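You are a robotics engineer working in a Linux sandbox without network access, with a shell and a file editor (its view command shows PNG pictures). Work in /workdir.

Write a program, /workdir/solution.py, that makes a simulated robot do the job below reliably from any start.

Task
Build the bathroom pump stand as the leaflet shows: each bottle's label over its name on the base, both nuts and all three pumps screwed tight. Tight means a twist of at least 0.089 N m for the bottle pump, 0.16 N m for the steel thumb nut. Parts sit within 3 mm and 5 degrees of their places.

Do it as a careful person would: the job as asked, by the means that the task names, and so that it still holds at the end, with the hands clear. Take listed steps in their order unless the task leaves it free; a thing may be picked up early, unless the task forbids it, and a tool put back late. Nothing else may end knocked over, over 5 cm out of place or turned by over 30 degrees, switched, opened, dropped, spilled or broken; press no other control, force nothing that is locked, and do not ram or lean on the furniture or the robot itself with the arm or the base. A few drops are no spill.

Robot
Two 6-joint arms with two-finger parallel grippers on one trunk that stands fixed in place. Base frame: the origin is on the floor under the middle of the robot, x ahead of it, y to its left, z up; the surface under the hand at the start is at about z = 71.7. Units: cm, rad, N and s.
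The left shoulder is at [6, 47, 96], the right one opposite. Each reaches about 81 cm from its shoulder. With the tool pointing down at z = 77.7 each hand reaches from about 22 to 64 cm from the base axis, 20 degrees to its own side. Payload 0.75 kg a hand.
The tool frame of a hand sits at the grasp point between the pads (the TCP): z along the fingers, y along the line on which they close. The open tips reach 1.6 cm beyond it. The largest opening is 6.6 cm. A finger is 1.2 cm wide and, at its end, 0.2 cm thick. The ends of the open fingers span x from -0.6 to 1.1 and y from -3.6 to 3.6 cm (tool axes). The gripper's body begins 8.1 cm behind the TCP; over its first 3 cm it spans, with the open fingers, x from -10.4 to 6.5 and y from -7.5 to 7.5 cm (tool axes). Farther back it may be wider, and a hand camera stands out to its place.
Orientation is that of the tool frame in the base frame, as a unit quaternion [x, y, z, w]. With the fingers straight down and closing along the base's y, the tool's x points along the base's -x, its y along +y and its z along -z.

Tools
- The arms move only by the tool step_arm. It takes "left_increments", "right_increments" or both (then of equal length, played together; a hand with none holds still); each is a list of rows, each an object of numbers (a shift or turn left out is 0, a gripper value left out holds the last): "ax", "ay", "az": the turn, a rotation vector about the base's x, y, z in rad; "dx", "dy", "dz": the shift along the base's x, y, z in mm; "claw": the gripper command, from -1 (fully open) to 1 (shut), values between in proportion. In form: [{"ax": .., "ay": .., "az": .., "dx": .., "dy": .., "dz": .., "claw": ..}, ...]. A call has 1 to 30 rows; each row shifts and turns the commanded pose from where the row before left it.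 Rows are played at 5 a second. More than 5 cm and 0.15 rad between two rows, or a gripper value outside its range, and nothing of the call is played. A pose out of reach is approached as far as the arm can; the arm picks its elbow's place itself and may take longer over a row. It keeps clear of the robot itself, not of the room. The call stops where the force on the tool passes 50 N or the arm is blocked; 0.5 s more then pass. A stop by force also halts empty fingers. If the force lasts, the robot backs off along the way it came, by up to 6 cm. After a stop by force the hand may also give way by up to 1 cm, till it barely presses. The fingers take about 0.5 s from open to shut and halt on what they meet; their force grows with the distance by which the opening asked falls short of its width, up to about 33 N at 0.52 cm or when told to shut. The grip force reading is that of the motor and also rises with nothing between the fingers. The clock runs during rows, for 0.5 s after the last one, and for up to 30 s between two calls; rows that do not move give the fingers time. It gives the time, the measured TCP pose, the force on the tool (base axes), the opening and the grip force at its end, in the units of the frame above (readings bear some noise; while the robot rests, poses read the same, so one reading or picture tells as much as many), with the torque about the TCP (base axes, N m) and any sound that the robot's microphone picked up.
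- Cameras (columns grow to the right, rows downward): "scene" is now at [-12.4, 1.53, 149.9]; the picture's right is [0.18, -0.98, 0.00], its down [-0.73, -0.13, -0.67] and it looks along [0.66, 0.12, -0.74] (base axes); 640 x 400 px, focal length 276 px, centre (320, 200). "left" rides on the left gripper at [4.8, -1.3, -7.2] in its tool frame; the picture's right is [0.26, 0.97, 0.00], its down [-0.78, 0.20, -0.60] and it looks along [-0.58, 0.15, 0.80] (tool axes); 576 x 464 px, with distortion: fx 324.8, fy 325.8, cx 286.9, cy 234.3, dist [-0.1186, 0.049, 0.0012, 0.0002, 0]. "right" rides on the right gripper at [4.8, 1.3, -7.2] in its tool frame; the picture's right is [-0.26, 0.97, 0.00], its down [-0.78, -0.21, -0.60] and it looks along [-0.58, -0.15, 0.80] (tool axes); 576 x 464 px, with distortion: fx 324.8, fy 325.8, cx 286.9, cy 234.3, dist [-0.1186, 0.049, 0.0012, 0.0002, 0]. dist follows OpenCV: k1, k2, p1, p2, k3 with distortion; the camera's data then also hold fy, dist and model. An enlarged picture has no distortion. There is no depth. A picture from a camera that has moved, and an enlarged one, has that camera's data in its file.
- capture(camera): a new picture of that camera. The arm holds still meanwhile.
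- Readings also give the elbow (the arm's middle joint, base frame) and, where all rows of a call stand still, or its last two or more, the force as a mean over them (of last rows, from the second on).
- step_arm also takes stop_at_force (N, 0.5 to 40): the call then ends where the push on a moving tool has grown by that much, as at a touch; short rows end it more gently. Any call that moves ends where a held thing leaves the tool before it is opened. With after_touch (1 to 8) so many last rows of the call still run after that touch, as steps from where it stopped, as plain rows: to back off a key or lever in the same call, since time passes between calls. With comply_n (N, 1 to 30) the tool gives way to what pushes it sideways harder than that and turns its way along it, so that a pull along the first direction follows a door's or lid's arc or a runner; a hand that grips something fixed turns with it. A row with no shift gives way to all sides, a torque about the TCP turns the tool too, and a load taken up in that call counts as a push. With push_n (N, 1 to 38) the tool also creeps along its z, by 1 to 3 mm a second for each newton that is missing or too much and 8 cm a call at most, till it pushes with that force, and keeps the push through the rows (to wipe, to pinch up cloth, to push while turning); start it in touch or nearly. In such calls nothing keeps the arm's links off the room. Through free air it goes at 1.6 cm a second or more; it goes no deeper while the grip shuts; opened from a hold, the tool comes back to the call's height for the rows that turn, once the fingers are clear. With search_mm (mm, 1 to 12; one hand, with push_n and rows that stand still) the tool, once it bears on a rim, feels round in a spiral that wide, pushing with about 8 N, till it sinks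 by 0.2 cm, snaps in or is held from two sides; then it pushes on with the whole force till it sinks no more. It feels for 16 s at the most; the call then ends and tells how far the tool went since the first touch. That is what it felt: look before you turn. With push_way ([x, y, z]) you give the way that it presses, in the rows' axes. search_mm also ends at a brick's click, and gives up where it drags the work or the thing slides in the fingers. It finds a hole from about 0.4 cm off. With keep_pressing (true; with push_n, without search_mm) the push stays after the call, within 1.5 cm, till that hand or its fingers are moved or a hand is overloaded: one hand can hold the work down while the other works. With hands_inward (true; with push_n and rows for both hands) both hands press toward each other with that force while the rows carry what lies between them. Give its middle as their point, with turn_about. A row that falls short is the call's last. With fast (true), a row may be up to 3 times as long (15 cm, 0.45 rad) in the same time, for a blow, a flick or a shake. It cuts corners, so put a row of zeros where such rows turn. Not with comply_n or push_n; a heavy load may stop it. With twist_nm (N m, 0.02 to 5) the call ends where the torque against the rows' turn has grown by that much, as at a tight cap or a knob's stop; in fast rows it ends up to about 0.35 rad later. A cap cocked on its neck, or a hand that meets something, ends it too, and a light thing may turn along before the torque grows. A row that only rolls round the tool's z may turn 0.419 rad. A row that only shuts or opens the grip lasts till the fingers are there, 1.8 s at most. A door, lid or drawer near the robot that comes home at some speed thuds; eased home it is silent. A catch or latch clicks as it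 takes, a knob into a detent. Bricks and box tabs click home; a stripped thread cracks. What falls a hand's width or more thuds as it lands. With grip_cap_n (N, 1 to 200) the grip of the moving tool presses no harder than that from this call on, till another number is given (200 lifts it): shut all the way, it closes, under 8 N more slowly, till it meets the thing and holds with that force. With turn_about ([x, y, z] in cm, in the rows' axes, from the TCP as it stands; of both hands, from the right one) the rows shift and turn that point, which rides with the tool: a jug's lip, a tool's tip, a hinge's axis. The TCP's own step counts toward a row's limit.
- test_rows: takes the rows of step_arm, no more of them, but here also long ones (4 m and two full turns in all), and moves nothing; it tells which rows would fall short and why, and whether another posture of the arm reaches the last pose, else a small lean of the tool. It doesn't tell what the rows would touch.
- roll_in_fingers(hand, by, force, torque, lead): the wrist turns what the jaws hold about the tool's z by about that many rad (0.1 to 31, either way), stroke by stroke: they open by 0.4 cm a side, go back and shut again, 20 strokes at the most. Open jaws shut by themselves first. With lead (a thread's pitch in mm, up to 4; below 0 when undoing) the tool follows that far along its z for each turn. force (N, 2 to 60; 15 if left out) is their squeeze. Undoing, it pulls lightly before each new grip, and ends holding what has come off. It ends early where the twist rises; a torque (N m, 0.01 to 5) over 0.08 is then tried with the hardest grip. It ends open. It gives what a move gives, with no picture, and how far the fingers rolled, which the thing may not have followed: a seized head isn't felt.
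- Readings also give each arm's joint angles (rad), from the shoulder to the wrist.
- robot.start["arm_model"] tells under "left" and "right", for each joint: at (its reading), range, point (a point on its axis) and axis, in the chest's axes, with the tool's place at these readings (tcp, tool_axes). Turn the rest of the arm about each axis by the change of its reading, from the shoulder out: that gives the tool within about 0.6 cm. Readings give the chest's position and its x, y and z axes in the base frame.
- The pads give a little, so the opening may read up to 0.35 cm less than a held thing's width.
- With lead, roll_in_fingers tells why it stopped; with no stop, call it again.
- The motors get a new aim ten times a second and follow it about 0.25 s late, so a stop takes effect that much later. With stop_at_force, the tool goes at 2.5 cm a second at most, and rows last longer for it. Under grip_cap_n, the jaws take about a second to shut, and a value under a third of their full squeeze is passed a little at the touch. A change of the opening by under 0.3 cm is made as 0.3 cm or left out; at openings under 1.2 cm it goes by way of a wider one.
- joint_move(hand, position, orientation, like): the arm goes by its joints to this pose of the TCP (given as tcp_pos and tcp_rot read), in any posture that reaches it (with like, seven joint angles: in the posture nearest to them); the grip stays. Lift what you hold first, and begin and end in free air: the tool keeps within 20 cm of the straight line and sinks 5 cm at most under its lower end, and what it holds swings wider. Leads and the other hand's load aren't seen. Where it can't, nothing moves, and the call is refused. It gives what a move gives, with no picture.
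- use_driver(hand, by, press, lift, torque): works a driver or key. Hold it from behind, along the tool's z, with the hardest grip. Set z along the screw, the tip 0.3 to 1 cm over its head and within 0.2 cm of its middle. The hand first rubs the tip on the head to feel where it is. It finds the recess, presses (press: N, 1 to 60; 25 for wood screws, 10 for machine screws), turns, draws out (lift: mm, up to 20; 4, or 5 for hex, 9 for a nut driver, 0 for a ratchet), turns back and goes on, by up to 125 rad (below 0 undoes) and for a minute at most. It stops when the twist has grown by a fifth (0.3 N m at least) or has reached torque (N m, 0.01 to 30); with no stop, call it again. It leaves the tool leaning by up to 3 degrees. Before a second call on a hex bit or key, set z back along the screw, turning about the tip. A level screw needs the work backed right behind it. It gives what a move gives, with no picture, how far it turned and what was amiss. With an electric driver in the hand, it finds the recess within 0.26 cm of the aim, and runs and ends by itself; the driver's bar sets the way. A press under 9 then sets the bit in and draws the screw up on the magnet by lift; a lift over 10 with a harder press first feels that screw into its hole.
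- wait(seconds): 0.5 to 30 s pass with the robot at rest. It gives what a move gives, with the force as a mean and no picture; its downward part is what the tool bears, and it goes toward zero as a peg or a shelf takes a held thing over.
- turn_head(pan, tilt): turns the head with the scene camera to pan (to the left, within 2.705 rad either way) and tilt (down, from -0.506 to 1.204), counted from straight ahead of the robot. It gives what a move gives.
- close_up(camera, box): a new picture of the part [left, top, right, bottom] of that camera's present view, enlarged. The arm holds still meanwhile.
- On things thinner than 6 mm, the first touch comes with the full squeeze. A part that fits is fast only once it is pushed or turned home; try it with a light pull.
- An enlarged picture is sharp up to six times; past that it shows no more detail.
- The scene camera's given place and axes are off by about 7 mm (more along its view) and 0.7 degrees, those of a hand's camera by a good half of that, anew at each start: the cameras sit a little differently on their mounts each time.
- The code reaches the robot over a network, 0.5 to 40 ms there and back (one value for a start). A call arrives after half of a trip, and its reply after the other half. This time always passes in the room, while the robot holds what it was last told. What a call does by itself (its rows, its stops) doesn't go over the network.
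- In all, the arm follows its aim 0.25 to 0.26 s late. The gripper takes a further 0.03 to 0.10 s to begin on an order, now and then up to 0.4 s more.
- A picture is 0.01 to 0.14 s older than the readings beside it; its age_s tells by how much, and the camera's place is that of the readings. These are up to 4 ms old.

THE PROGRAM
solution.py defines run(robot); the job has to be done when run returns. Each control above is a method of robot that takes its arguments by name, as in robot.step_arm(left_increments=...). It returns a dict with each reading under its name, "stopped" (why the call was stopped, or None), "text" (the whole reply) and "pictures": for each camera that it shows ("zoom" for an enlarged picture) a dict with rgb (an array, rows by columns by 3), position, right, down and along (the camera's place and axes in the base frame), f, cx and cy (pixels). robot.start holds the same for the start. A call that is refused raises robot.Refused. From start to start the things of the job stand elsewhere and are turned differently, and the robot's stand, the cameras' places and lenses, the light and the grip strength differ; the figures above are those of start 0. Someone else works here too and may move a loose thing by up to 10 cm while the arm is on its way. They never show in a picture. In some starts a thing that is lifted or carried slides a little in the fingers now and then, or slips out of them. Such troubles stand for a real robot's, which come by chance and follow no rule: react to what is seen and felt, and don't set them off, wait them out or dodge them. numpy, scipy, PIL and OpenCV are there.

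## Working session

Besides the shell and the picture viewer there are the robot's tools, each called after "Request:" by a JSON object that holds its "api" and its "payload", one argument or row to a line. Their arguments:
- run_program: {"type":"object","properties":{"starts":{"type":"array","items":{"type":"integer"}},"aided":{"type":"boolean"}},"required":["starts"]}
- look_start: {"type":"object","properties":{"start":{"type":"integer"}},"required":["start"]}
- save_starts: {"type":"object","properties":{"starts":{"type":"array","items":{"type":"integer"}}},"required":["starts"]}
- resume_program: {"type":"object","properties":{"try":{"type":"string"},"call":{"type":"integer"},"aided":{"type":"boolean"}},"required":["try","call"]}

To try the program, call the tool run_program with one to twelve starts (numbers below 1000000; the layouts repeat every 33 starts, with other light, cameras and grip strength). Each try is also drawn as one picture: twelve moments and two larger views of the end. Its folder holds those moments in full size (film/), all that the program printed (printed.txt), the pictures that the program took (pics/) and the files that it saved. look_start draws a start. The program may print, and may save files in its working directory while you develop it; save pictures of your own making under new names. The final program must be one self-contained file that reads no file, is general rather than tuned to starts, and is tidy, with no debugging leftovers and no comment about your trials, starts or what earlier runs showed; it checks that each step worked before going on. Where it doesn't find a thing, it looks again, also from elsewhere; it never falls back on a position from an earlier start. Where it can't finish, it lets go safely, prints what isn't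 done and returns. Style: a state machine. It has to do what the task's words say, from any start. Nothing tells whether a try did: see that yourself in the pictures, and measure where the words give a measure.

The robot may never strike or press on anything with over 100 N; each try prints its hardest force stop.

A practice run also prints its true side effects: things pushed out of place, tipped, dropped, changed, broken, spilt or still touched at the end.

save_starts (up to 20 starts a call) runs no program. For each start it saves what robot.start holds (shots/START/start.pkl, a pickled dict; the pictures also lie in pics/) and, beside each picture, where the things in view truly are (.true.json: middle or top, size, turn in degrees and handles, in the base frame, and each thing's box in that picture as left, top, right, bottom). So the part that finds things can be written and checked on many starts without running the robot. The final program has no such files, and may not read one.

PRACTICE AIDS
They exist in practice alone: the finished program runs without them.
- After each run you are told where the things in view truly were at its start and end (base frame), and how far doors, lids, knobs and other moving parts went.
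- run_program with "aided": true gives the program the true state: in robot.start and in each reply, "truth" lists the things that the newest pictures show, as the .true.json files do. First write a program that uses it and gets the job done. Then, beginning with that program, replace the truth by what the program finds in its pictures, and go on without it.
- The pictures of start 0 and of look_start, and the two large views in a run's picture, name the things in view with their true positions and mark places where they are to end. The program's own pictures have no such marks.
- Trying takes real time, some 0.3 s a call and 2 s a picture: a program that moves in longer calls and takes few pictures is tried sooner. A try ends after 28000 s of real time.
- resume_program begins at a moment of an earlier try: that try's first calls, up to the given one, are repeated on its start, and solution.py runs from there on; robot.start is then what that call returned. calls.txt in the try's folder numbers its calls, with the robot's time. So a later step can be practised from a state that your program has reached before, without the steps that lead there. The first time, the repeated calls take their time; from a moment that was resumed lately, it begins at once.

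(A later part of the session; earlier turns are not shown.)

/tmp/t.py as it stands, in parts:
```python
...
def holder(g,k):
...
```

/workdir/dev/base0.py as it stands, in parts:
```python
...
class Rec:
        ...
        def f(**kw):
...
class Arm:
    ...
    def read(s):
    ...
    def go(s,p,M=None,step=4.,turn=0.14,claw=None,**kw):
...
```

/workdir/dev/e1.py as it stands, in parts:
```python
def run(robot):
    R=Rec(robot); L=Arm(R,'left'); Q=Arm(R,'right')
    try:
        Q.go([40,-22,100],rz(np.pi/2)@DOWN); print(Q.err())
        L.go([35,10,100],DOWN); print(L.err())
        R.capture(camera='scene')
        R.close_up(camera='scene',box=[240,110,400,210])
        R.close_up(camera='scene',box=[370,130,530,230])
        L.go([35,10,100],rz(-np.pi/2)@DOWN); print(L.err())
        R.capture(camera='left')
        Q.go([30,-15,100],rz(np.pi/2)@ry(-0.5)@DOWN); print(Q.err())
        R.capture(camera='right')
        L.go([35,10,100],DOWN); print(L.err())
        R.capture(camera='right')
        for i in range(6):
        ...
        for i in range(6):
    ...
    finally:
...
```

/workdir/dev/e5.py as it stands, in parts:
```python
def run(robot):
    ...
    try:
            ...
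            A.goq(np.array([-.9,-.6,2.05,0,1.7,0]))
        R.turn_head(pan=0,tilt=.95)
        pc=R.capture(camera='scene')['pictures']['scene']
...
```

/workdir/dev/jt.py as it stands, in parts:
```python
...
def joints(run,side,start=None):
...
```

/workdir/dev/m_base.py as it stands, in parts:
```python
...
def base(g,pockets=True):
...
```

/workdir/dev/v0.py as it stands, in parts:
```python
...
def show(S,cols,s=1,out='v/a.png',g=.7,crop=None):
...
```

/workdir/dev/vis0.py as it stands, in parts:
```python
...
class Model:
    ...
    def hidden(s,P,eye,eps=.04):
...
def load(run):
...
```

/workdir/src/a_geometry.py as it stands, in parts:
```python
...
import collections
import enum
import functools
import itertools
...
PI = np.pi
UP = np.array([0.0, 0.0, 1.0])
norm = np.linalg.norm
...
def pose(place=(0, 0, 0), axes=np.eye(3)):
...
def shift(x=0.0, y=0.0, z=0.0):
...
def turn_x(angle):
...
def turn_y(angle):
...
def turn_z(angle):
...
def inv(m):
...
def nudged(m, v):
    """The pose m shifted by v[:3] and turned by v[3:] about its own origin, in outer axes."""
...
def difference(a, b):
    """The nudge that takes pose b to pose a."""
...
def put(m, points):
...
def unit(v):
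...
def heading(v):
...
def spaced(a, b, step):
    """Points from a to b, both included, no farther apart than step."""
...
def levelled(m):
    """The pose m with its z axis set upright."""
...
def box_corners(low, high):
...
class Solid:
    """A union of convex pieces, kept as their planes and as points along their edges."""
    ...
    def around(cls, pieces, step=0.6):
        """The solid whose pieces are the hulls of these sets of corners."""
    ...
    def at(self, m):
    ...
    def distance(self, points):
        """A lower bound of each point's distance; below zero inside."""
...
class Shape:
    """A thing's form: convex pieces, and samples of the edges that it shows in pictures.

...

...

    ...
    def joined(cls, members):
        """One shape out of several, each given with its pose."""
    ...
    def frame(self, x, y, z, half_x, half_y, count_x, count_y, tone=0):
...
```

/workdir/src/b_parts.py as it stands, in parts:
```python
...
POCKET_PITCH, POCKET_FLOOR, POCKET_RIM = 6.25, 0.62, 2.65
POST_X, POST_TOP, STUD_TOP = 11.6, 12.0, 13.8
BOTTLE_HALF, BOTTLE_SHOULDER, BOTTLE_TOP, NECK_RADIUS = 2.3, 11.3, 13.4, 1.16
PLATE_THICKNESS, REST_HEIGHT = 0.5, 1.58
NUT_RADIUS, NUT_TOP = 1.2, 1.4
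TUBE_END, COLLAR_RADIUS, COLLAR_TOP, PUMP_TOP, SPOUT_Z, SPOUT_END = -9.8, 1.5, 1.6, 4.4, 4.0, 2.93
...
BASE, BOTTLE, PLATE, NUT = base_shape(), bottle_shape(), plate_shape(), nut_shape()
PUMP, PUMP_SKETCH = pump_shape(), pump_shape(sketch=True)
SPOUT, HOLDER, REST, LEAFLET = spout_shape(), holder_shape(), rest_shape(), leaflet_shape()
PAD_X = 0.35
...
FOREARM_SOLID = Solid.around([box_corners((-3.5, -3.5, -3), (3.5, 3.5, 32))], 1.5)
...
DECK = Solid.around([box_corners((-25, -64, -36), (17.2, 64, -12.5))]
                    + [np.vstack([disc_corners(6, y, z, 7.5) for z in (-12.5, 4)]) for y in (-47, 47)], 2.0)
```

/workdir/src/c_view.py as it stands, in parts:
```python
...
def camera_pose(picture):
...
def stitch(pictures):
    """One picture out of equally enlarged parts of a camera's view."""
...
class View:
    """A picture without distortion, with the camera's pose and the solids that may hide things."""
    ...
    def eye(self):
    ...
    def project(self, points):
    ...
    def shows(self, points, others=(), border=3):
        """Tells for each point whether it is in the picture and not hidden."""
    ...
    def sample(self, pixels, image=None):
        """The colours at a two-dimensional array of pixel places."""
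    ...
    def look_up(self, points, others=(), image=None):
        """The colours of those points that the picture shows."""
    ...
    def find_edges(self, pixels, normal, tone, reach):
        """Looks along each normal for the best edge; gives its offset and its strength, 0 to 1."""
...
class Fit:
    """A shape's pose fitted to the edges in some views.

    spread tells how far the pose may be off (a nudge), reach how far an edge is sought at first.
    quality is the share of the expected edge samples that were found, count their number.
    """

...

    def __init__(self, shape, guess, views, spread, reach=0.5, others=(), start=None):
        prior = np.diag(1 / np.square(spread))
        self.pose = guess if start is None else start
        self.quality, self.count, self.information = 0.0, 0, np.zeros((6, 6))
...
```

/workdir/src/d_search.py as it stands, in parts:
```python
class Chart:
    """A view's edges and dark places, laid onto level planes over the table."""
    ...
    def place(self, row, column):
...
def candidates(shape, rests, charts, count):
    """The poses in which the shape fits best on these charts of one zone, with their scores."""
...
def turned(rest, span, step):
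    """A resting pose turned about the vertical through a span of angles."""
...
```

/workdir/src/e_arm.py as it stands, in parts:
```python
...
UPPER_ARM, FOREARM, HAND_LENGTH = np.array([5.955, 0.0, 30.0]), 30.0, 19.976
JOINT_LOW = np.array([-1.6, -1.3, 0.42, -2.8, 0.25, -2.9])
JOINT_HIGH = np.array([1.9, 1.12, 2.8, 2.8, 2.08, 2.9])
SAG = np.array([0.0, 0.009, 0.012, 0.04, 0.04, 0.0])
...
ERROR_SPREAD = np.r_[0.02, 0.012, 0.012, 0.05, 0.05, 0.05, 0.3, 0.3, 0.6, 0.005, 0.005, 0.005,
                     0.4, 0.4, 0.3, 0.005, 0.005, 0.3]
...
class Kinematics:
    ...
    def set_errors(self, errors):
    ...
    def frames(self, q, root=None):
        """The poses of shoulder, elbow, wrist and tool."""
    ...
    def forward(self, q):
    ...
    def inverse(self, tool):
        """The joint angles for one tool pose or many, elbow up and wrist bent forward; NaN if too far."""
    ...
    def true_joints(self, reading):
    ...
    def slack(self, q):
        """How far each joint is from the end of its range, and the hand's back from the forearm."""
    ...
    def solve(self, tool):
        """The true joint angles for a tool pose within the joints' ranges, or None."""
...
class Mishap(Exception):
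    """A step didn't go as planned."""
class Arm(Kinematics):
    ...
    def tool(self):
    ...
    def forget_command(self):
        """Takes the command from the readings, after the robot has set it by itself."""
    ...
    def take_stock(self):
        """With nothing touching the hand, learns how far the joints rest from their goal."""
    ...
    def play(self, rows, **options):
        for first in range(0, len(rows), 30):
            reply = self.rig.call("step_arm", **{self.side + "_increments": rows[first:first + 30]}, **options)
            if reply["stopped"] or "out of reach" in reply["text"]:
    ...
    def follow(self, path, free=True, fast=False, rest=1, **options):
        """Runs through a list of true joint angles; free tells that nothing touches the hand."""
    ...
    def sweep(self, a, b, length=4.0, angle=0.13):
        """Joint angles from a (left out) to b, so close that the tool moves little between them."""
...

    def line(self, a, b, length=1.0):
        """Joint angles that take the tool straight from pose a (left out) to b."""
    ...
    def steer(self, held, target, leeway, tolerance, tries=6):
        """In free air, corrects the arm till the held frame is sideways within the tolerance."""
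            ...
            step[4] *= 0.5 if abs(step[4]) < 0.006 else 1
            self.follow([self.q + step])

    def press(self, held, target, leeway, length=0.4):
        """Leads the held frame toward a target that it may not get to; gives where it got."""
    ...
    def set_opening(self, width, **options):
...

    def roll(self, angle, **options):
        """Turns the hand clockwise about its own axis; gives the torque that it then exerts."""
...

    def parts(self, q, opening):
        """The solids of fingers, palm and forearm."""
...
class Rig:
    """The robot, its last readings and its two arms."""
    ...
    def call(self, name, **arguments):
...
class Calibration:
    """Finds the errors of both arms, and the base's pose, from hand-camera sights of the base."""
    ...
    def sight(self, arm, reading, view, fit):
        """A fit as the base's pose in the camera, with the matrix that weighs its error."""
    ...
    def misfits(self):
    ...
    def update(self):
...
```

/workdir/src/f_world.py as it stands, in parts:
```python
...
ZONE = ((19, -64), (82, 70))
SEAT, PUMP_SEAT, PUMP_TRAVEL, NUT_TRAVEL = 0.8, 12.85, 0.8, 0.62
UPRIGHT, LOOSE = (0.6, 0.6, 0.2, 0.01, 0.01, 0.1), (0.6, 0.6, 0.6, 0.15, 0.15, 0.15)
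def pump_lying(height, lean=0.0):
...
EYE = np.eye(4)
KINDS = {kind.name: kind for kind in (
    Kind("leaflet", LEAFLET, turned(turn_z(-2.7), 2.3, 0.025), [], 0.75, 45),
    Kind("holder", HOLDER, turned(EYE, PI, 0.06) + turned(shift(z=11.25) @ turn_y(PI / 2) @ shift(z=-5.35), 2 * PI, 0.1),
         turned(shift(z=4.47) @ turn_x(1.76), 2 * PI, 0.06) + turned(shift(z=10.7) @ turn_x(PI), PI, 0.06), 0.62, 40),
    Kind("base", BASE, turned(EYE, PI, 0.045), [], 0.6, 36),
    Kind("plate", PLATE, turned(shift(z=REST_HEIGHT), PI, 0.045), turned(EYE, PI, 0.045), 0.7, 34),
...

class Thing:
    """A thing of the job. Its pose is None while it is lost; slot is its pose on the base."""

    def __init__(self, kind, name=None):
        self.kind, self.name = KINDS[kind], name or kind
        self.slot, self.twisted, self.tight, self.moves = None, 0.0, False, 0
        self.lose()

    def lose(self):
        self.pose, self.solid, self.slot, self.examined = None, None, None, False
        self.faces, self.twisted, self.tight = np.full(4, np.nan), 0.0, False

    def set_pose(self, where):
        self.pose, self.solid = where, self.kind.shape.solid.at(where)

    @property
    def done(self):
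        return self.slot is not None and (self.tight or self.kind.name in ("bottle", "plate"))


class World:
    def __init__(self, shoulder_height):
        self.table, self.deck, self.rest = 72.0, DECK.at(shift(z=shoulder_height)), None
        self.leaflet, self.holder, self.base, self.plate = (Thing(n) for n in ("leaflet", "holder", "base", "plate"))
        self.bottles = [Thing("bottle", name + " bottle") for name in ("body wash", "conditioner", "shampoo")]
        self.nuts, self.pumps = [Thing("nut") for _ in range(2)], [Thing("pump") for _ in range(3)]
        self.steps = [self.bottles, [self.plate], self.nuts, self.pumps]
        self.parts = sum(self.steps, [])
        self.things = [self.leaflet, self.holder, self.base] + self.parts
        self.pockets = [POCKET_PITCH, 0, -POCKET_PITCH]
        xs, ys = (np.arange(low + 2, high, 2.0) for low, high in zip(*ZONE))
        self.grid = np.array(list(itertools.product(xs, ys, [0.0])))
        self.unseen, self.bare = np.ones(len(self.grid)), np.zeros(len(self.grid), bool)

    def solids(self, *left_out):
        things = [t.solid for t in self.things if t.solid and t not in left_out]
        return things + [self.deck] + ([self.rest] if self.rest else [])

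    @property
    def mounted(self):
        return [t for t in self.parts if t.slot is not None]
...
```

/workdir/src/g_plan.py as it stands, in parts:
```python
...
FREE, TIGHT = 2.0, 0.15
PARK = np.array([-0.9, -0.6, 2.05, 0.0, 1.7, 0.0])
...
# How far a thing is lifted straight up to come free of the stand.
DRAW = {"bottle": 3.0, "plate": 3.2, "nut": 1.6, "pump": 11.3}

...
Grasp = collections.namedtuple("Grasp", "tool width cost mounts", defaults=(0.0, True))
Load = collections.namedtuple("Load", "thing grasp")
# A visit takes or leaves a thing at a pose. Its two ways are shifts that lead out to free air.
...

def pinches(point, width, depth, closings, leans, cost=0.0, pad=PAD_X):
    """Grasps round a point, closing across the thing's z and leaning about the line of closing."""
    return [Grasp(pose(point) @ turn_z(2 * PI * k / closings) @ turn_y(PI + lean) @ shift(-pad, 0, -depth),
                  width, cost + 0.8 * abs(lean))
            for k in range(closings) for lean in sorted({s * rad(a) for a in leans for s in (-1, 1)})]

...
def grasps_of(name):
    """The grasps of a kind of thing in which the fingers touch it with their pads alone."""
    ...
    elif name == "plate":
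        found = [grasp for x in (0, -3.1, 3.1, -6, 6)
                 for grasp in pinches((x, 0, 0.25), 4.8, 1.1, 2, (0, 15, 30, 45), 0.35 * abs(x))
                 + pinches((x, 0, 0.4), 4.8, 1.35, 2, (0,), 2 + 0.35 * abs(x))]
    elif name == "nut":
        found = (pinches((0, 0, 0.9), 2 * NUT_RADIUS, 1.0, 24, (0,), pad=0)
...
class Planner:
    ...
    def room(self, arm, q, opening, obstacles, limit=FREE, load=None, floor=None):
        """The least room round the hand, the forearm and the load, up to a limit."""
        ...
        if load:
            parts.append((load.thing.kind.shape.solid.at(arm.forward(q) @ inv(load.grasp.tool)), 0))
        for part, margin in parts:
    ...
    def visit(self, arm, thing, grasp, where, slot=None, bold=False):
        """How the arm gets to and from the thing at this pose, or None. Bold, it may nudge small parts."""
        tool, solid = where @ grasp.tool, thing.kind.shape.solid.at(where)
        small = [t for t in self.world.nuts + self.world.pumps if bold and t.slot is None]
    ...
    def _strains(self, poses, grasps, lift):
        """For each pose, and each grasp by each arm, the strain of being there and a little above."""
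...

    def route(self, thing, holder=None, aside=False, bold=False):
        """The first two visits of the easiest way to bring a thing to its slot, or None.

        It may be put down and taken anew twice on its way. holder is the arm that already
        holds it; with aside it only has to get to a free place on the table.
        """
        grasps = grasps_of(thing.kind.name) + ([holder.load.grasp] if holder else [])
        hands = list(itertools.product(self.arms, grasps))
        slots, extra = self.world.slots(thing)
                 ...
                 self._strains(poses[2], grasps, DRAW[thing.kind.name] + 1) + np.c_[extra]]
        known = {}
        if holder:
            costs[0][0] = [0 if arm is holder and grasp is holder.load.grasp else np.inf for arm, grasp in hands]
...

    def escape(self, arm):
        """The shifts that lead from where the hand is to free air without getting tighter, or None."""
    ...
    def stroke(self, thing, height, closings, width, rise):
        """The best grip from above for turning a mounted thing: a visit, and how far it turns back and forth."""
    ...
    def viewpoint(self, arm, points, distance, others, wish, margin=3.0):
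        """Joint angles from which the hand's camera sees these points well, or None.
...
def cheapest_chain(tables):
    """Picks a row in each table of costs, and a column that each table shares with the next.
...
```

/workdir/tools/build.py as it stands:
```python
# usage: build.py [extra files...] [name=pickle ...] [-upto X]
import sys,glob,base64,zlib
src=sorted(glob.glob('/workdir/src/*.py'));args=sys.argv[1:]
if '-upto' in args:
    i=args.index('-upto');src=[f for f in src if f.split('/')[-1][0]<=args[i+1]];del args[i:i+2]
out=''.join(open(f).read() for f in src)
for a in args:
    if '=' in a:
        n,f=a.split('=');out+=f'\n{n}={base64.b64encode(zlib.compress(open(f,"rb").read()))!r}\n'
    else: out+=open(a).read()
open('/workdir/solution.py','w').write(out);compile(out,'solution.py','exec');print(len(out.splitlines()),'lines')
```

```bash
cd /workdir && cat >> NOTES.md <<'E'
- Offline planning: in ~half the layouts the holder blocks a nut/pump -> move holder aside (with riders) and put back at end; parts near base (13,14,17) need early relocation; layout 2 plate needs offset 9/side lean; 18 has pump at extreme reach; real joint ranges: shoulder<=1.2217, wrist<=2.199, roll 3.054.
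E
python3 - <<'E'
p='/workdir/src/f_world.py';s=open(p).read()
a=s.index("class Thing:")
s=s[:a]+'''class Thing:
    """A thing on the table. Its pose is None while it is lost; slot is its pose on the base."""

    def __init__(self, kind, name=None):
        self.kind, self.name = KINDS[kind], name or kind
        self.last_pose, self.warmth, self.moves = None, 0.0, 0
        self.lose()

    def lose(self):
        self.pose, self.solid = None, None
        self.doubt()

    def doubt(self):
        """Keeps no more of what is known about the thing than roughly where it is."""
        self.slot, self.examined, self.twisted, self.tight = None, False, 0.0, False
        self.front_known = self.kind.name != "bottle"

    def set_pose(self, where):
        self.pose, self.last_pose, self.solid = where, where, self.kind.shape.solid.at(where)

    @property
    def done(self):
        return self.slot is not None and (self.tight or self.kind.name in ("bottle", "plate"))


class World:
    def __init__(self, shoulder_height):
        self.table, self.deck, self.rest = 72.0, DECK.at(shift(z=shoulder_height)), None
        self.leaflet, self.holder, self.base, self.plate = (Thing(n) for n in ("leaflet", "holder", "base", "plate"))
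        self.bottles = [Thing("bottle", name + " bottle") for name in ("body wash", "conditioner", "shampoo")]
        self.nuts, self.pumps = [Thing("nut") for _ in range(2)], [Thing("pump") for _ in range(3)]
        self.steps = [self.bottles, [self.plate], self.nuts, self.pumps]
        self.parts = sum(self.steps, [])
        self.things = [self.leaflet, self.holder, self.base] + self.parts
        self.pockets, self.holder_home = [POCKET_PITCH, 0, -POCKET_PITCH], None
        xs, ys = (np.arange(low + 2, high, 2.0) for low, high in zip(*ZONE))
        self.grid, self.grid_shape = np.array(list(itertools.product(xs, ys, [0.0]))), (len(xs), len(ys))
        self.unseen, self.bare = np.ones(len(self.grid)), np.zeros(len(self.grid), bool)

    def solids(self, *left_out):
        left_out += tuple(self.riders()) if self.holder in left_out else ()
        things = [t.solid for t in self.things if t.solid and t not in left_out]
        return things + [self.deck] + ([self.rest] if self.rest else [])

    @property
    def mounted(self):
        return [t for t in self.parts if t.slot is not None]

    @property
    def loose(self):
        return [t for t in self.parts if t.slot is None and t.solid]

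    @property
    def holder_away(self):
        if self.holder_home is None or self.holder.pose is None:
            return self.holder_home is not None
        return norm(difference(self.holder.pose, self.holder_home) * (1, 1, 1, 10, 10, 10)) > 2.5

    def riders(self):
        """The small parts that lie in the holder and go where it goes."""
        small = [t for t in self.nuts + self.pumps if t.solid and self.holder.solid]
        return [t for t in small
                if (np.abs(put(inv(self.holder.pose) @ t.pose, (0, 0, 0.8)) - 5 * UP) < (10.5, 4.6, 4.2)).all()]

    def body(self, thing):
        """The solid that moves with a thing, in its own frame."""
        if thing is not self.holder:
            return thing.kind.shape.solid
        pieces = [put(inv(thing.pose) @ t.pose, piece) for t in self.riders() for piece in t.kind.shape.pieces]
        return Solid.around(HOLDER.pieces + pieces, HOLDER.step)

    def move(self, thing, where):
        """Moves a thing together with what is on it."""
        change = where @ inv(thing.pose)
        for other in self.riders() if thing is self.holder else self.mounted if thing is self.base else []:
            other.set_pose(change @ other.pose)
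        thing.set_pose(where)

    def mount(self, thing, slot):
        thing.slot, thing.examined = slot, True
        thing.set_pose(self.base.pose @ slot)

    @contextlib.contextmanager
    def supposing(self, moved=(), gone=(), finished=False):
        """Within this, some things are moved or gone, and the stand may be as good as finished."""
        saved = [dict(vars(t)) for t in self.things]
        for thing, where in moved:
            self.move(thing, where)
        for thing in gone:
            thing.solid = None
        if finished:
            self.base.solid = FINISHED_STAND.at(self.base.pose)
        try:
            yield
        finally:
            for thing, state in zip(self.things, saved):
                vars(thing).update(state)

    def stand(self):
        """The shape of the base with the bottles and the plate that are on it, and those things."""
        members = [t for t in self.mounted if t.kind.name in ("bottle", "plate")]
        return Shape.joined([(BASE, EYE)] + [(t.kind.shape, t.slot) for t in members]), members + [self.base]

    def slots(self, thing):
        """The poses, in the base's frame, in which this thing may be let go, with a cost for each."""
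        if thing is self.holder:
            return [inv(self.base.pose) @ (thing.pose if self.holder_home is None else self.holder_home)], [0]
        if thing in self.bottles:
            return [shift(self.pockets[self.bottles.index(thing)], 0, SEAT)], [0]
        if thing is self.plate:
            return [shift(z=POST_TOP) @ turn_z(yaw) for yaw in (0, PI)], [0, 0]
        if thing in self.nuts:
            places, z = (-POST_X, POST_X), NUT_SEAT + NUT_TRAVEL
        else:
            places, z = self.pockets, PUMP_SEAT + PUMP_TRAVEL
        taken = [t.slot[0, 3] for t in self.mounted if t.kind is thing.kind and t is not thing]
        slots = [shift(x, 0, z) @ turn for x in places if all(abs(x - other) > 1 for other in taken)
                 for turn in turned(EYE, 2 * PI, PI / 12)]
        return slots, [0.08 * abs(slot[0, 3]) for slot in slots]

    def slot_at(self, thing, where):
        """The slot in which a thing seen at this pose sits, or None."""
        local = inv(self.base.pose) @ where
        for slot in self.slots(thing)[0]:
            if thing in self.nuts + self.pumps:
                height = np.clip(local[2, 3], NUT_SEAT if thing in self.nuts else PUMP_SEAT, slot[2, 3])
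                slot = shift(slot[0, 3], 0, height) @ turn_z(heading(local[:3, 0]))
            if (np.abs(difference(local, slot)) < (0.3, 0.3, 0.35, 0.09, 0.09, 0.08)).all():
                return slot
        return None

    def on_stand(self, where):
        """Tells whether a thing at this pose stands in the base or sits on it."""
        x, y, z = put(inv(self.base.pose), where[:3, 3])
        return abs(x) < POST_X + 1 and abs(y) < 1 and z > 0.3 and where[2, 2] > 0.95

    def spots(self, thing):
        """The poses on bare table in which this thing may be put down, with a cost for each."""
        rests = [pump_lying(COLLAR_RADIUS) @ shift(z=2) if thing in self.pumps else EYE]
        if thing in self.bottles and thing.pose[2, 2] < 0.7:
            sides = [shift(z=BOTTLE_HALF) @ turn_y(PI / 2) @ shift(z=-7) @ turn for turn in turned(EYE, 2 * PI, PI / 2)]
            rests.append(max(sides, key=lambda side: side[2, :3] @ thing.pose[2, :3]))
        if thing is self.holder:
            rests = [pose((0, 0, thing.pose[2, 3] - thing.solid.low[2]), thing.pose[:3, :3])]
        turns = [turn for rest in rests for turn in turned(rest, 2 * PI, 2 * PI if thing in self.nuts else PI / 6)]
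        body, others = self.body(thing), self.solids(thing)
        outlines = [body.at(turn).points[::len(body.points) // 50] for turn in turns]
        vacated = thing.solid.distance(self.grid + UP * (self.table + 0.3)) < 2.5
        bare = cv2.erode((self.bare | vacated).reshape(self.grid_shape).astype(np.uint8), np.ones((3, 3)))
        poses, costs = [], []
        for x, y in itertools.product(np.arange(25, 62, 4), np.arange(-60, 58, 4)):
            for turn, outline in zip(turns, outlines):
                points = outline + (x, y, self.table)
                cells = np.round((points - self.grid[0])[:, :2] / 2).astype(int)
                if (cells >= 0).all() and (cells < bare.shape).all() and bare[tuple(cells.T)].all():
                    low, high = points.min(0) - 6, points.max(0) + 6
                    gap = min([6] + [o.distance(points).min() for o in others if (high > o.low).all() and (low < o.high).all()])
                    if gap > 2:
                        poses.append(shift(x, y, self.table) @ turn)
                        costs.append(0.3 * (6 - gap) + 0.015 * norm(poses[-1][:3, 3] - self.base.pose[:3, 3]))
        return poses, costs
'''
s=s.replace("SEAT, PUMP_SEAT, PUMP_TRAVEL, NUT_TRAVEL = 0.8, 12.85, 0.8, 0.62","""SEAT, NUT_SEAT, NUT_TRAVEL, PUMP_SEAT, PUMP_TRAVEL = 0.8, POST_TOP + PLATE_THICKNESS, 0.62, 12.85, 0.8
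FINISHED_STAND = Solid.around([box_corners((-12.8, -3.35, 0), (12.8, 3.35, POCKET_FLOOR)),
                               box_corners((-12.8, -2.6, 0), (12.8, 2.6, 14)),
                               box_corners((-7.8, -3, 14), (7.8, 1.5, PUMP_SEAT + PUMP_TOP))], 1.0)""")
open(p,'w').write(s)

p='/workdir/src/a_geometry.py';s=open(p).read();s=s.replace("import enum\n","import contextlib\nimport enum\n");open(p,'w').write(s)

p='/workdir/src/g_plan.py';s=open(p).read()
s=s.replace('"pump": 11.3}','"pump": 11.3, "holder": 0.8}').replace('"Load", "thing grasp")','"Load", "thing grasp body")')
s=s.replace("load.thing.kind.shape.solid.at(","load.body.at(").replace("tool, solid = where @ grasp.tool, thing.kind.shape.solid.at(where)","tool, solid = where @ grasp.tool, self.world.body(thing).at(where)")
s=s.replace('''def pinches(point, width, depth, closings, leans, cost=0.0, pad=PAD_X):
    """Grasps round a point, closing across the thing's z and leaning about the line of closing."""
    return [Grasp(pose(point) @ turn_z(2 * PI * k / closings) @ turn_y(PI + lean) @ shift(-pad, 0, -depth),
                  width, cost + 0.8 * abs(lean))
''','''def pinches(point, width, depth, closings, leans, cost=0.0, pad=PAD_X, cant=0.0):
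    """Grasps round a point, closing across the thing's z and leaning about the line of closing."""
    return [Grasp(pose(point) @ turn_z(2 * PI * k / closings) @ turn_x(cant) @ turn_y(PI + lean)
                  @ shift(-pad, 0, -depth), width, cost + 0.8 * abs(lean) + 12 * abs(cant))
''')
s=s.replace('''        found = [grasp for x in (0, -3.1, 3.1, -6, 6)
                 for grasp in pinches((x, 0, 0.25), 4.8, 1.1, 2, (0, 15, 30, 45), 0.35 * abs(x))
                 + pinches((x, 0, 0.4), 4.8, 1.35, 2, (0,), 2 + 0.35 * abs(x))]
''','''        found = [grasp for x in (0, -3.1, 3.1, -6, 6) for cant in (0, -0.13, 0.13, -0.26, 0.26)
                 for grasp in pinches((x, 0, 0.25), 4.8, 1.1 - 2.4 * abs(cant), 2, (0, 15, 30, 42), 0.4 * abs(x), cant=cant)]
        found += [grasp for x in (0, -3.1, 3.1) for grasp in pinches((x, 0, 0.4), 4.8, 1.37, 2, (0,), 4 + abs(x))]
    elif name == "holder":
        found = [grasp for x in (0, -2, 2, -4, 4) for cant in (0, -0.15, 0.15)
                 for grasp in pinches((x, 0, 10.3), 5.0, 0.7 - 2.5 * abs(cant), 2, (0, 15, 30, 45), 0.6 * abs(x), cant=cant)]
        found += [grasp for x in (-10.65, 10.65) for grasp in pinches((x, 0, 5), 5.0, 0.7, 2, (60, 90, 120), 2)
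                  if grasp.tool[0, 2] * x < 0]
''')
s=s.replace('''    def route(self, thing, holder=None, aside=False, bold=False):
        """The first two visits of the easiest way to bring a thing to its slot, or None.

        It may be put down and taken anew twice on its way. holder is the arm that already
        holds it; with aside it only has to get to a free place on the table.
        """
        grasps = grasps_of(thing.kind.name) + ([holder.load.grasp] if holder else [])
''','''    def can_take(self, thing):
        grasps = grasps_of(thing.kind.name)
        strains = self._strains([thing.pose], grasps, 0.8)[0]
        hands = list(itertools.product(self.arms, grasps))
        return any(self.visit(hands[k][0], thing, hands[k][1], thing.pose) for k in strains.argsort() if strains[k] < 20)

    def blockers(self, thing):
        """The loose things that have to go before this one can be taken, the nearest first."""
        movable = self.world.loose + [self.world.holder]
        gaps = {t: thing.solid.gap(t.solid, 18) for t in movable if t.solid and t is not thing}
        result = sorted((t for t in gaps if gaps[t] < 18), key=lambda t: (t is not self.world.holder, -gaps[t]))
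        for spared in [None] + result:
            with self.world.supposing(gone=[t for t in result if t is not spared]):
                free = self.can_take(thing)
            if free:
                result = [t for t in result if t is not spared]
            elif spared is None:
                return []
        return sorted(result, key=gaps.get)

    def route(self, thing, bearer=None, aside=None, bold=False):
        """The first two visits of the easiest way to bring a thing to its slot, or None.

        It may be put down and taken anew twice on its way. bearer is the arm that already holds
        it. With aside it first has to go to a place on the table that this function accepts.
        """
        grasps = grasps_of(thing.kind.name) + ([bearer.load.grasp] if bearer else [])
''')
a=s.index("        known = {}\n");b=s.index("    def escape(self")
s=s[:a]+'''        known, accepted = {}, {}
        if bearer:
            costs[0][0] = [0 if arm is bearer and grasp is bearer.load.grasp else np.inf for arm, grasp in hands]
            known[0, 0, costs[0].argmin()] = None
        for stages in ([0, 1, 2], [0, 1]) if aside else ([0, 2], [0, 1, 2], [0, 1, 1, 2]):
            if 1 in stages and poses[1] is None:
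                poses[1], extra = self.world.spots(thing)
                if not poses[1] or not (bearer or bold or self.can_take(thing)):
                    return None
                costs[1] = self._strains(poses[1], grasps, 3.0) + np.c_[extra]
            shared = np.flatnonzero(sum(np.isfinite(costs[stage]).any(0) for stage in stages) > 1)
            tables = [None if table is None else table[:, shared] for table in costs]
            for _ in range(1200 if len(shared) else 0):
                chain = [(stages[layer], row, k) for layer, row, k in cheapest_chain([tables[s] for s in stages])]
                fresh = [key for key in chain if (*key[:2], shared[key[2]]) not in known]
                if not chain or len(accepted) > 40:
                    break
                if fresh:
                    stage, row, k = min(fresh, key=lambda key: key[0] == 1)
                    arm, grasp = hands[shared[k]]
                    visit = known[stage, row, shared[k]] = self.visit(
                        arm, thing, grasp, poses[stage][row], slots[row] if stage == 2 else None, bold)
                    tables[stage][row, k] += 0.7 * visit.cost - 0.5 if visit else np.inf
                    costs[stage][row, shared[k]] = tables[stage][row, k]
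                    continue
                row = chain[1][1]
                if not aside or accepted.setdefault(row, aside(poses[1][row])):
                    return [known[stage, row, shared[k]] for stage, row, k in chain[:2]]
                apart = norm((np.array(poses[1]) - poses[1][row]) * (8, 8, 8, 1), axis=(1, 2))
                for table in (tables[1], costs[1]):
                    table += np.c_[np.where(apart > 0, 1.5 * np.exp(-apart / 10), np.inf)]
        return None

'''+s[b:]
open(p,'w').write(s)

p='/workdir/src/e_arm.py';s=open(p).read()
s=s.replace("JOINT_LOW = np.array([-1.6, -1.3, 0.42, -2.8, 0.25, -2.9])","JOINT_LOW = np.array([-1.6, -1.3, 0.4, -2.8, 0.22, -2.95])").replace("JOINT_HIGH = np.array([1.9, 1.12, 2.8, 2.8, 2.08, 2.9])","JOINT_HIGH = np.array([1.9, 1.19, 2.8, 2.8, 2.12, 2.95])")
s=s.replace('''            self.follow([self.q + step])
''','''            self.follow(self.sweep(self.q, self.q + step, 1.2))
''')
a=s.index("    def roll(self");b=s.index("    def parts(self")
s=s[:a]+'''    def twist(self, held, angle):
        """Turns the held frame clockwise about its z axis; gives the torque that then acts against it."""
        start = self.forward(self.true_joints(self.goal)) @ held
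        steps = np.linspace(0, angle, int(abs(angle) / 0.41) + 2)[1:]
        path = self.inverse(np.array([start @ turn_z(-step) @ inv(held) for step in steps]))
        if not (self.slack(path) > -0.07).all():
            raise Mishap("the hand can't turn that far")
        self.follow(path, free=False, fast=True, rest=0)
        return np.dot(self.rig.reply[self.side + "_wrist_torque"], start[:3, 2])

'''+s[b:]
s=s.replace('''    def line(self, a, b, length=1.0):''','''    def glide(self, postures):
        """Moves swiftly through these postures, easing off at each."""
        path = []
        for a, b in zip(postures, postures[1:]):
            count = len(self.sweep(a, b, 6.0 if self.load else 8.0, 0.28 if self.load else 0.38)) + 2
            pace = np.minimum(np.minimum(np.arange(count), np.arange(count)[::-1]) + 1, 3)
            path += list(a + np.outer(np.cumsum(pace) / pace.sum(), b - a))
        self.follow(path, fast=True)

    def line(self, a, b, length=1.0):''')
open(p,'w').write(s)

p='/workdir/src/c_view.py';s=open(p).read()
s=s.replace('''    spread tells how far the pose may be off (a nudge), reach how far an edge is sought at first.
    quality is the share of the expected edge samples that were found, count their number.
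''','''    spread tells how far the pose may be off (a nudge, in the given axes), reach how far an edge is
    sought at first. Of the count edge samples that should show, quality is the share that was found.
''').replace('''others=(), start=None):
        prior = np.diag(1 / np.square(spread))
''','''others=(), start=None, axes=np.eye(3)):
        axes = np.kron(np.eye(2), axes)
        prior = axes @ np.diag(1 / np.square(spread)) @ axes.T
''')
open(p,'w').write(s)
E
cat > src/h_eyes.py <<'E'


class Driver:
    """Moves the arms along planned ways, one at a time while the other is parked."""

    PADS, LEEWAY = shift(PAD_X / 2, 0, 1), np.array([0.04, 0.04, 0.11, 0.025, 0.025, 0.025])

    def __init__(self, rig, planner):
        self.rig, self.planner = rig, planner

    @staticmethod
    def pass_through(arm, tool, offsets):
        """Goes straight from one shift of this tool pose to the next."""
        corners, path = [arm.tool] + [pose(offset) @ tool for offset in offsets], []
        for a, b in zip(corners, corners[1:]):
            path += path[-1:] + arm.line(a, b, np.clip(norm(b[:3, 3] - a[:3, 3]) / 4, 0.6, 1.8))
        arm.follow(path)

    def get_clear(self, arm):
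        obstacles = self.planner.world.solids(arm.load and arm.load.thing)
        if self.planner.room(arm, arm.q, arm.opening, obstacles, load=arm.load) < 0.6 * FREE:
            self.pass_through(arm, arm.tool, self.planner.escape(arm) or [3 * unit(UP - arm.tool[:3, 2])])

    def park(self, arm):
        if np.abs(arm.q - PARK).max() > 0.2:
            self._travel(arm, PARK)

    def travel(self, arm, q):
        for other in self.rig.arms:
            if other is not arm:
                self.park(other)
        self._travel(arm, q)

    def _travel(self, arm, q):
        self.get_clear(arm)
        postures = q is not None and (self.planner.travel(arm, q) or self.planner.travel(arm, q, 1.8))
        if not postures:
            raise Mishap("the arm finds no free way")
        arm.glide(postures)

    def reach(self, arm, tool, way):
        """Leads the open hand in along its way, to this tool pose."""
        near = unit(way[0]) * min(2.5, norm(way[0]))
        if norm(way[0]) > 3.5:
            self.pass_through(arm, tool, [near])
        arm.steer(self.PADS, pose(near) @ tool @ self.PADS, self.LEEWAY * (1, 1, 2, 1, 1, 1), 0.18, 3)
        arm.follow(arm.line(arm.tool, pose(0.04 * near) @ tool, 0.8), free=False)
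        if norm(arm.tool[:3, 3] - tool[:3, 3]) > 0.85:
            raise Mishap("the fingers have met something")
        arm.take_stock()
        arm.steer(self.PADS, tool @ self.PADS, self.LEEWAY, 0.1, 4)


# ---------------------------------------------------------------------------------------------
# Looking for things and at them
# ---------------------------------------------------------------------------------------------

def warmth(colours):
    """How much more red than blue these colours are."""
    colours = np.asarray(colours)
    return np.median((colours[:, 0] - colours[:, 2]) / (colours[:, 0] + colours[:, 2] + 10))


def lettering(view, face, others):
    """How strongly a bottle's face shows lines of print, or None if the view doesn't show it well."""
    x, z = np.meshgrid(np.linspace(-1.55, 1.55, 40), np.linspace(8.0, 3.6, 56))
    points = put(face, np.stack([x, np.full_like(x, -BOTTLE_HALF), z], -1))
    if unit(points[28, 20] - view.eye) @ face[:3, 1] < 0.3 or not view.shows(points[::5, ::13].reshape(-1, 3), others).all():
        return None
    light = cv2.blur(np.log(view.sample(view.project(points)).sum(2) + 30), (7, 1))
    return np.sqrt(np.mean(cv2.morphologyEx(light, cv2.MORPH_BLACKHAT, np.ones((11, 1))) ** 2))


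def spout_turn(where, views, others):
    """The pump's pose turned about its axis to where the views show the spout."""
    def evidence(guess):
        total = 0
        for view in views:
            _, pixels, normal, tone = view.outline(SPOUT, guess, others)
            core = put(guess, spaced((0, -1.5, SPOUT_Z), (0, -2.7, SPOUT_Z), 0.3))
            total += 3 * np.sum(np.subtract(view.look_up(core, others, view.dark), 0.8))
            if len(pixels):
                reach = int(0.13 * view.f / norm(view.eye - guess[:3, 3])) + 1
                total += np.sum(view.find_edges(pixels, normal, tone - 1, reach)[1] - 0.25)
        return total

    return max((where @ turn for turn in turned(EYE, 2 * PI, 0.09)), key=evidence)


class Eyes:
    """Takes pictures, and keeps the world up to date with what they show."""

    def __init__(self, rig, world, driver):
        self.rig, self.world, self.driver, self.planner = rig, world, driver, driver.planner
        self.lenses = rig.robot.start["pictures"]
        self.scene_reading, self.scene_error = camera_pose(self.lenses["scene"]), EYE
        self.overview, self.refuted = None, []

    def turn_head(self, tilt):
        self.rig.call("turn_head", pan=0.0, tilt=tilt)
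        self.scene_reading = camera_pose(self.rig.call("capture", camera="scene")["pictures"]["scene"])

    def _enlarge(self, name, middle, share):
        size = np.array(self.lenses[name]["rgb"].shape[1::-1])
        low = np.clip(middle - share * size / 2, 0, (1 - share) * size)
        box = np.r_[low, np.minimum(low + share * size, size)].tolist()
        return self.rig.call("close_up", camera=name, box=box)["pictures"]["zoom"]

    def _picture(self, name, camera, points, margin):
        """A picture that shows these points as large as is of use."""
        whole = View(self.lenses[name], camera)
        pixels, scale = np.clip(whole.project(points), 0, whole.size), whole.f / norm(points.mean(0) - whole.eye)
        share = ((np.ptp(pixels, axis=0) + 2 * margin * scale) / whole.size).max()
        return self._enlarge(name, (pixels.min(0) + pixels.max(0)) / 2, min(1.0, max(share, scale / 45, 1 / 6)))

    def _arms(self):
        """The arms' solids, which hide things from the scene camera."""
        return [solid for arm in self.rig.arms for solid in
                arm.parts(arm.q, arm.opening) + [FOREARM_SOLID.at(arm.frames(arm.q)[0] @ turn_y(0.2))]]

    def hand(self, arm, points, margin=2.5):
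        camera = arm.camera(arm.q)
        return View(self._picture(arm.side, camera, points, margin), camera, arm.parts(arm.q, arm.opening)[:1])

    def scene(self, points, margin=2.5):
        camera = self.scene_reading @ self.scene_error
        return View(self._picture("scene", camera, points, margin), camera, self._arms())

    def survey(self):
        """One fine picture of the whole table, put together from enlarged parts."""
        whole = View(self.lenses["scene"], self.scene_reading @ self.scene_error)
        pixels = whole.project(box_corners((*ZONE[0], self.world.table), (*ZONE[1], self.world.table + 14)))
        low, high = np.clip([pixels.min(0), pixels.max(0)], 0, whole.size)
        share = whole.f / 900
        tile = share * whole.size
        columns, rows = (spaced([a + t / 2], [b - t / 2], 0.85 * t)[:, 0] for a, b, t in zip(low, high, tile))
        parts = [self._enlarge("scene", np.array([x, y]), share) for y in rows for x in columns]
        self.overview = View(stitch(parts), whole.camera, self._arms())
        return self.overview

    def look_at(self, points, distance, others, wish, arms=None, margin=2.5, room=3.0):
        """Brings a hand's camera to where it sees these points; gives its view, or None."""
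        for arm in arms or sorted(self.rig.arms, key=lambda a: norm(a.shoulder - points.mean(0))):
            q = self.planner.viewpoint(arm, points, distance, others, wish, room)
            if q is not None:
                self.driver.travel(arm, q)
                return self.hand(arm, points, margin)
        return None

    def _search(self, thing, rests, views, zone, count=8):
        """Fits the thing wherever the views suggest it; gives the credible poses, the best first."""
        kind, world = thing.kind, self.world
        shape, members = world.stand() if thing is world.base else (kind.sketch, [thing])
        others = world.solids(*members, *(world.mounted if thing is world.base else []))
        rivals = [t.solid for t in world.things if t.solid and t not in members and t.slot is None
                  and {t.kind.name, kind.name} != {"nut", "pump"}]
        found = []
        for score, where in candidates(shape, rests, [Chart(v, zone, world.table, others) for v in views], count):
            fit = Fit(shape, where, views, kind.spread(where), 0.5, others)
            shown = fit.count / sum(len(shape.outline(fit.pose, view.camera)[0]) for view in views)
            solid = shape.solid.at(fit.pose)
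            if (fit.quality > kind.quality + 0.2 * max(0, 0.7 - shown) and shown > 0.3
                    and all(solid.gap(rival, 0) > -0.6 for rival in rivals)):
                found.append((score + fit.quality, fit.pose))
        return [where for _, where in sorted(found, key=lambda pair: -pair[0])]

    def _adopt(self, thing, where):
        """Takes a newly found pose; what looks alike from both sides keeps about its last heading."""
        if thing.last_pose is not None and thing.kind.name in ("base", "holder"):
            where = max((where, where @ turn_z(PI)), key=lambda m: np.sum(m[:3, :3] * thing.last_pose[:3, :3]))
        thing.set_pose(where)
        for part in self.world.mounted:
            self.world.mount(part, part.slot)
        if thing is self.world.plate and abs(where[2, 3] - self.world.table - REST_HEIGHT) < 0.7:
            self.world.rest = REST.solid.at(where @ shift(z=-REST_HEIGHT))

    def find(self, view, things, zone=ZONE):
        """Searches a view for those of these things that are lost."""
        for rare in (False, True):
            failed, lost = set(), [t for t in things if t.pose is None]
            while any(t.kind not in failed for t in lost):
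                thing = next(t for t in lost if t.kind not in failed)
                rests = thing.kind.rare if rare else thing.kind.usual
                found = [where for where in (self._search(thing, rests, [view], zone) if rests else [])
                         if not any(kind is thing.kind and norm(difference(where, old)) < 1.5 for kind, old in self.refuted)]
                lost.remove(thing)
                if found:
                    self._adopt(thing, found[0])
                    failed.clear()
                else:
                    failed.add(thing.kind)
                    lost.append(thing)

    def review(self):
        """Looks over the table: drops what is no longer there, finds what is lost, notes where it is bare."""
        world, view = self.world, self.survey()
        for thing in [t for t in [world.base, world.holder, world.leaflet] + world.loose if t.solid]:
            shape, members = world.stand() if thing is world.base else (thing.kind.sketch, [thing])
            fit = Fit(shape, thing.pose, [view], (0.4, 0.4, 0.1, 0.02, 0.02, 0.03), 0.7, world.solids(*members))
            if fit.count > 0.5 * len(shape.outline(thing.pose, view.camera)[0]):
                if fit.quality < 0.6 * thing.kind.quality or norm(difference(fit.pose, thing.pose)) > 1.0:
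                    thing.lose()
        self.find(view, world.things)
        points = world.grid + UP * world.table
        shown = view.shows(points, world.solids())
        world.unseen = np.where(view.shows(points + UP, world.solids()), 0.1, 1.0)
        if world.base.solid:
            tints = view.look_up(points[shown]) + 1
            tints /= tints.sum(1, keepdims=True)
            near = norm(points[shown] - world.base.pose[:3, 3], axis=1).argsort()[:250]
            world.bare[shown] |= norm(tints - np.median(tints[near], 0), axis=1) < 0.025

    def explore(self, thing):
        """Looks with a hand's camera where a lost thing is most likely to be hidden."""
        world = self.world
        points, solids = world.grid + UP * (world.table + 1), world.solids()
        anchor = next((t.last_pose[:3, 3] for t in (thing, world.holder, world.base) if t.last_pose is not None),
                      points.mean(0))
        outside = np.min([solid.distance(points) for solid in solids], 0) > 0.3
        weight = world.unseen * outside * np.exp(-norm(points - anchor, axis=1) / 14)
        heaps = cv2.GaussianBlur(weight.reshape(world.grid_shape), (0, 0), 2.5).ravel()
        middle = points[(heaps * weight ** 0.2).argmax()]
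        wanted = norm(points - middle, axis=1) < 9
        wanted &= weight > 0.3 * weight[wanted].max()
        world.unseen[wanted] *= 0.4
        view = self.look_at(points[wanted], 33, solids, lambda toward, _: 2 * (1 - toward[..., 2]), margin=12)
        if view:
            world.unseen[view.shows(points, solids, 40) & (norm(points - middle, axis=1) < 14)] *= 0.1
            self.find(view, world.things, (middle[:2] - 20, middle[:2] + 20))

    def _locate(self, thing, views):
        """Finds the exact pose of a thing that is near where it was thought; tells whether it is there."""
        kind, others = thing.kind, self.world.solids(thing)
        spread = LOOSE if self.world.on_stand(thing.pose) else kind.spread(thing.pose)
        fits = [Fit(kind.sketch, thing.pose, views, spread, 0.8, others)]
        if fits[0].quality < kind.quality + 0.12:
            zone = thing.pose[:2, 3] - 6, thing.pose[:2, 3] + 6
            found = self._search(thing, kind.usual + kind.rare, views[:2], zone, 4)
            found.sort(key=lambda where: norm(where[:3, 3] - thing.pose[:3, 3]) // 2.5)
            fits += [Fit(kind.sketch, where, views, kind.spread(where), 0.3, others) for where in found[:1]]
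        fit = max(fits, key=lambda f: f.quality)
        if fit.quality < 0.85 * kind.quality:
            return False
        if kind.name == "pump":
            fit = Fit(PUMP, spout_turn(fit.pose, views, others), views, LOOSE, 0.2, others)
        self._adopt(thing, fit.pose)
        return True

    def _read_label(self, bottle, views):
        """Turns the bottle's pose to its label; gives the faces that are still in question."""
        faces, others = [bottle.pose @ turn for turn in turned(EYE, 2 * PI, PI / 2)], self.world.solids(bottle)
        band = np.vstack([put(face, [(x, -BOTTLE_HALF, z) for x in (-1.2, 0, 1.2) for z in (9.3, 10.2)]) for face in faces])
        colours = [colour for view in views for colour in view.look_up(band, self.world.solids())]
        bottle.warmth = warmth(colours) if colours else bottle.warmth
        readings = [[mark for mark in (lettering(view, face, others) for view in views) if mark is not None] for face in faces]
        marks = np.array([np.mean(reading) if reading else np.nan for reading in readings])
        open_faces = [face for face, mark in zip(faces, marks) if not mark < 0.025]
        if np.nan_to_num(marks).max() > 0.045 or not np.isnan(marks).any():
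            open_faces = [faces[np.nanargmax(marks)]]
        bottle.set_pose(open_faces[0])
        bottle.front_known = len(open_faces) == 1
        return [] if bottle.front_known else open_faces

    def examine(self, thing):
        """Looks at a thing closely from two or more sides, and loses it if it isn't there."""
        world, views = self.world, []
        faces = [thing.pose @ turn for turn in turned(EYE, 2 * PI, PI / 2)] if thing in world.bottles else []

        def wish(toward, _):
            cost = 1.5 * np.abs(toward[..., 2] - 0.85)
            for earlier in views:
                apart = norm(toward - unit(earlier.eye - thing.solid.points.mean(0)), axis=-1)
                cost = cost + 7 * np.clip(1 - apart / 0.7, 0, 1)
            return cost - sum(1.5 * (toward @ face[:3, 1] < -0.4) for face in faces)

        while len(views) < (5 if faces else 2):
            points = thing.solid.points[::len(thing.solid.points) // 40]
            view = self.look_at(points, thing.kind.distance, world.solids(thing), wish)
            views += [view] if view else []
            if (len(views) > 1 or not view) and not self._locate(thing, views or [self.scene(points)]):
                self.refuted.append((thing.kind, thing.pose))
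                thing.lose()
                return
            if len(views) > 1 and thing in world.bottles:
                faces = self._read_label(thing, views)
            if not view:
                break
        thing.examined = True
        if world.holder.solid and thing is not world.holder:
            self.adjust(world.holder, views, (0.4, 0.4, 0.2, 0.003, 0.003, 0.02), 60)

    def adjust(self, thing, views, spread, least=15):
        """Corrects a thing's pose a little; tells False if it should show in these views and doesn't."""
        shape, members = self.world.stand() if thing is self.world.base else (thing.kind.shape, [thing])
        fit = Fit(shape, thing.pose, views, spread, 0.5, self.world.solids(*members))
        if fit.count >= least and fit.quality > 0.75 * thing.kind.quality:
            self._adopt(thing, fit.pose)
            return True
        return fit.count < least

    def see_stand(self, arm, where):
        """Corrects the stand's pose by what the hand's camera shows of it near a pose."""
        view = self.hand(arm, box_corners(where[:3, 3] - (5, 5, 1), where[:3, 3] + (5, 5, 2)), 0)
        if not self.adjust(self.world.base, [view], (0.15, 0.15, 0.04, 0.001, 0.001, 0.006), 30):
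            raise Mishap("the stand isn't where it was")

    def see_load(self, arm):
        """Finds how the thing in the hand sits in the fingers."""
        (thing, grasp, _), tool = arm.load, arm.tool
        if arm.opening < 0.6 * grasp.width - 0.15:
            raise Mishap(f"the {thing.name} has left the fingers")
        self.world.move(thing, tool @ inv(grasp.tool))
        shape, others, axes = thing.kind.shape, self.world.solids(thing), tool[:3, :3]
        about_pads = Shape.joined([(shape, inv(grasp.tool @ Driver.PADS))])
        pads, view = tool @ Driver.PADS, self.hand(arm, thing.solid.points, 1.0)
        best = None
        for slip, tilt in ((0, 0), (0.7, 0), (0, 0.15), (0, -0.15), (0.5, 0.3), (0.5, -0.3), (0, 0.5), (0, -0.5)):
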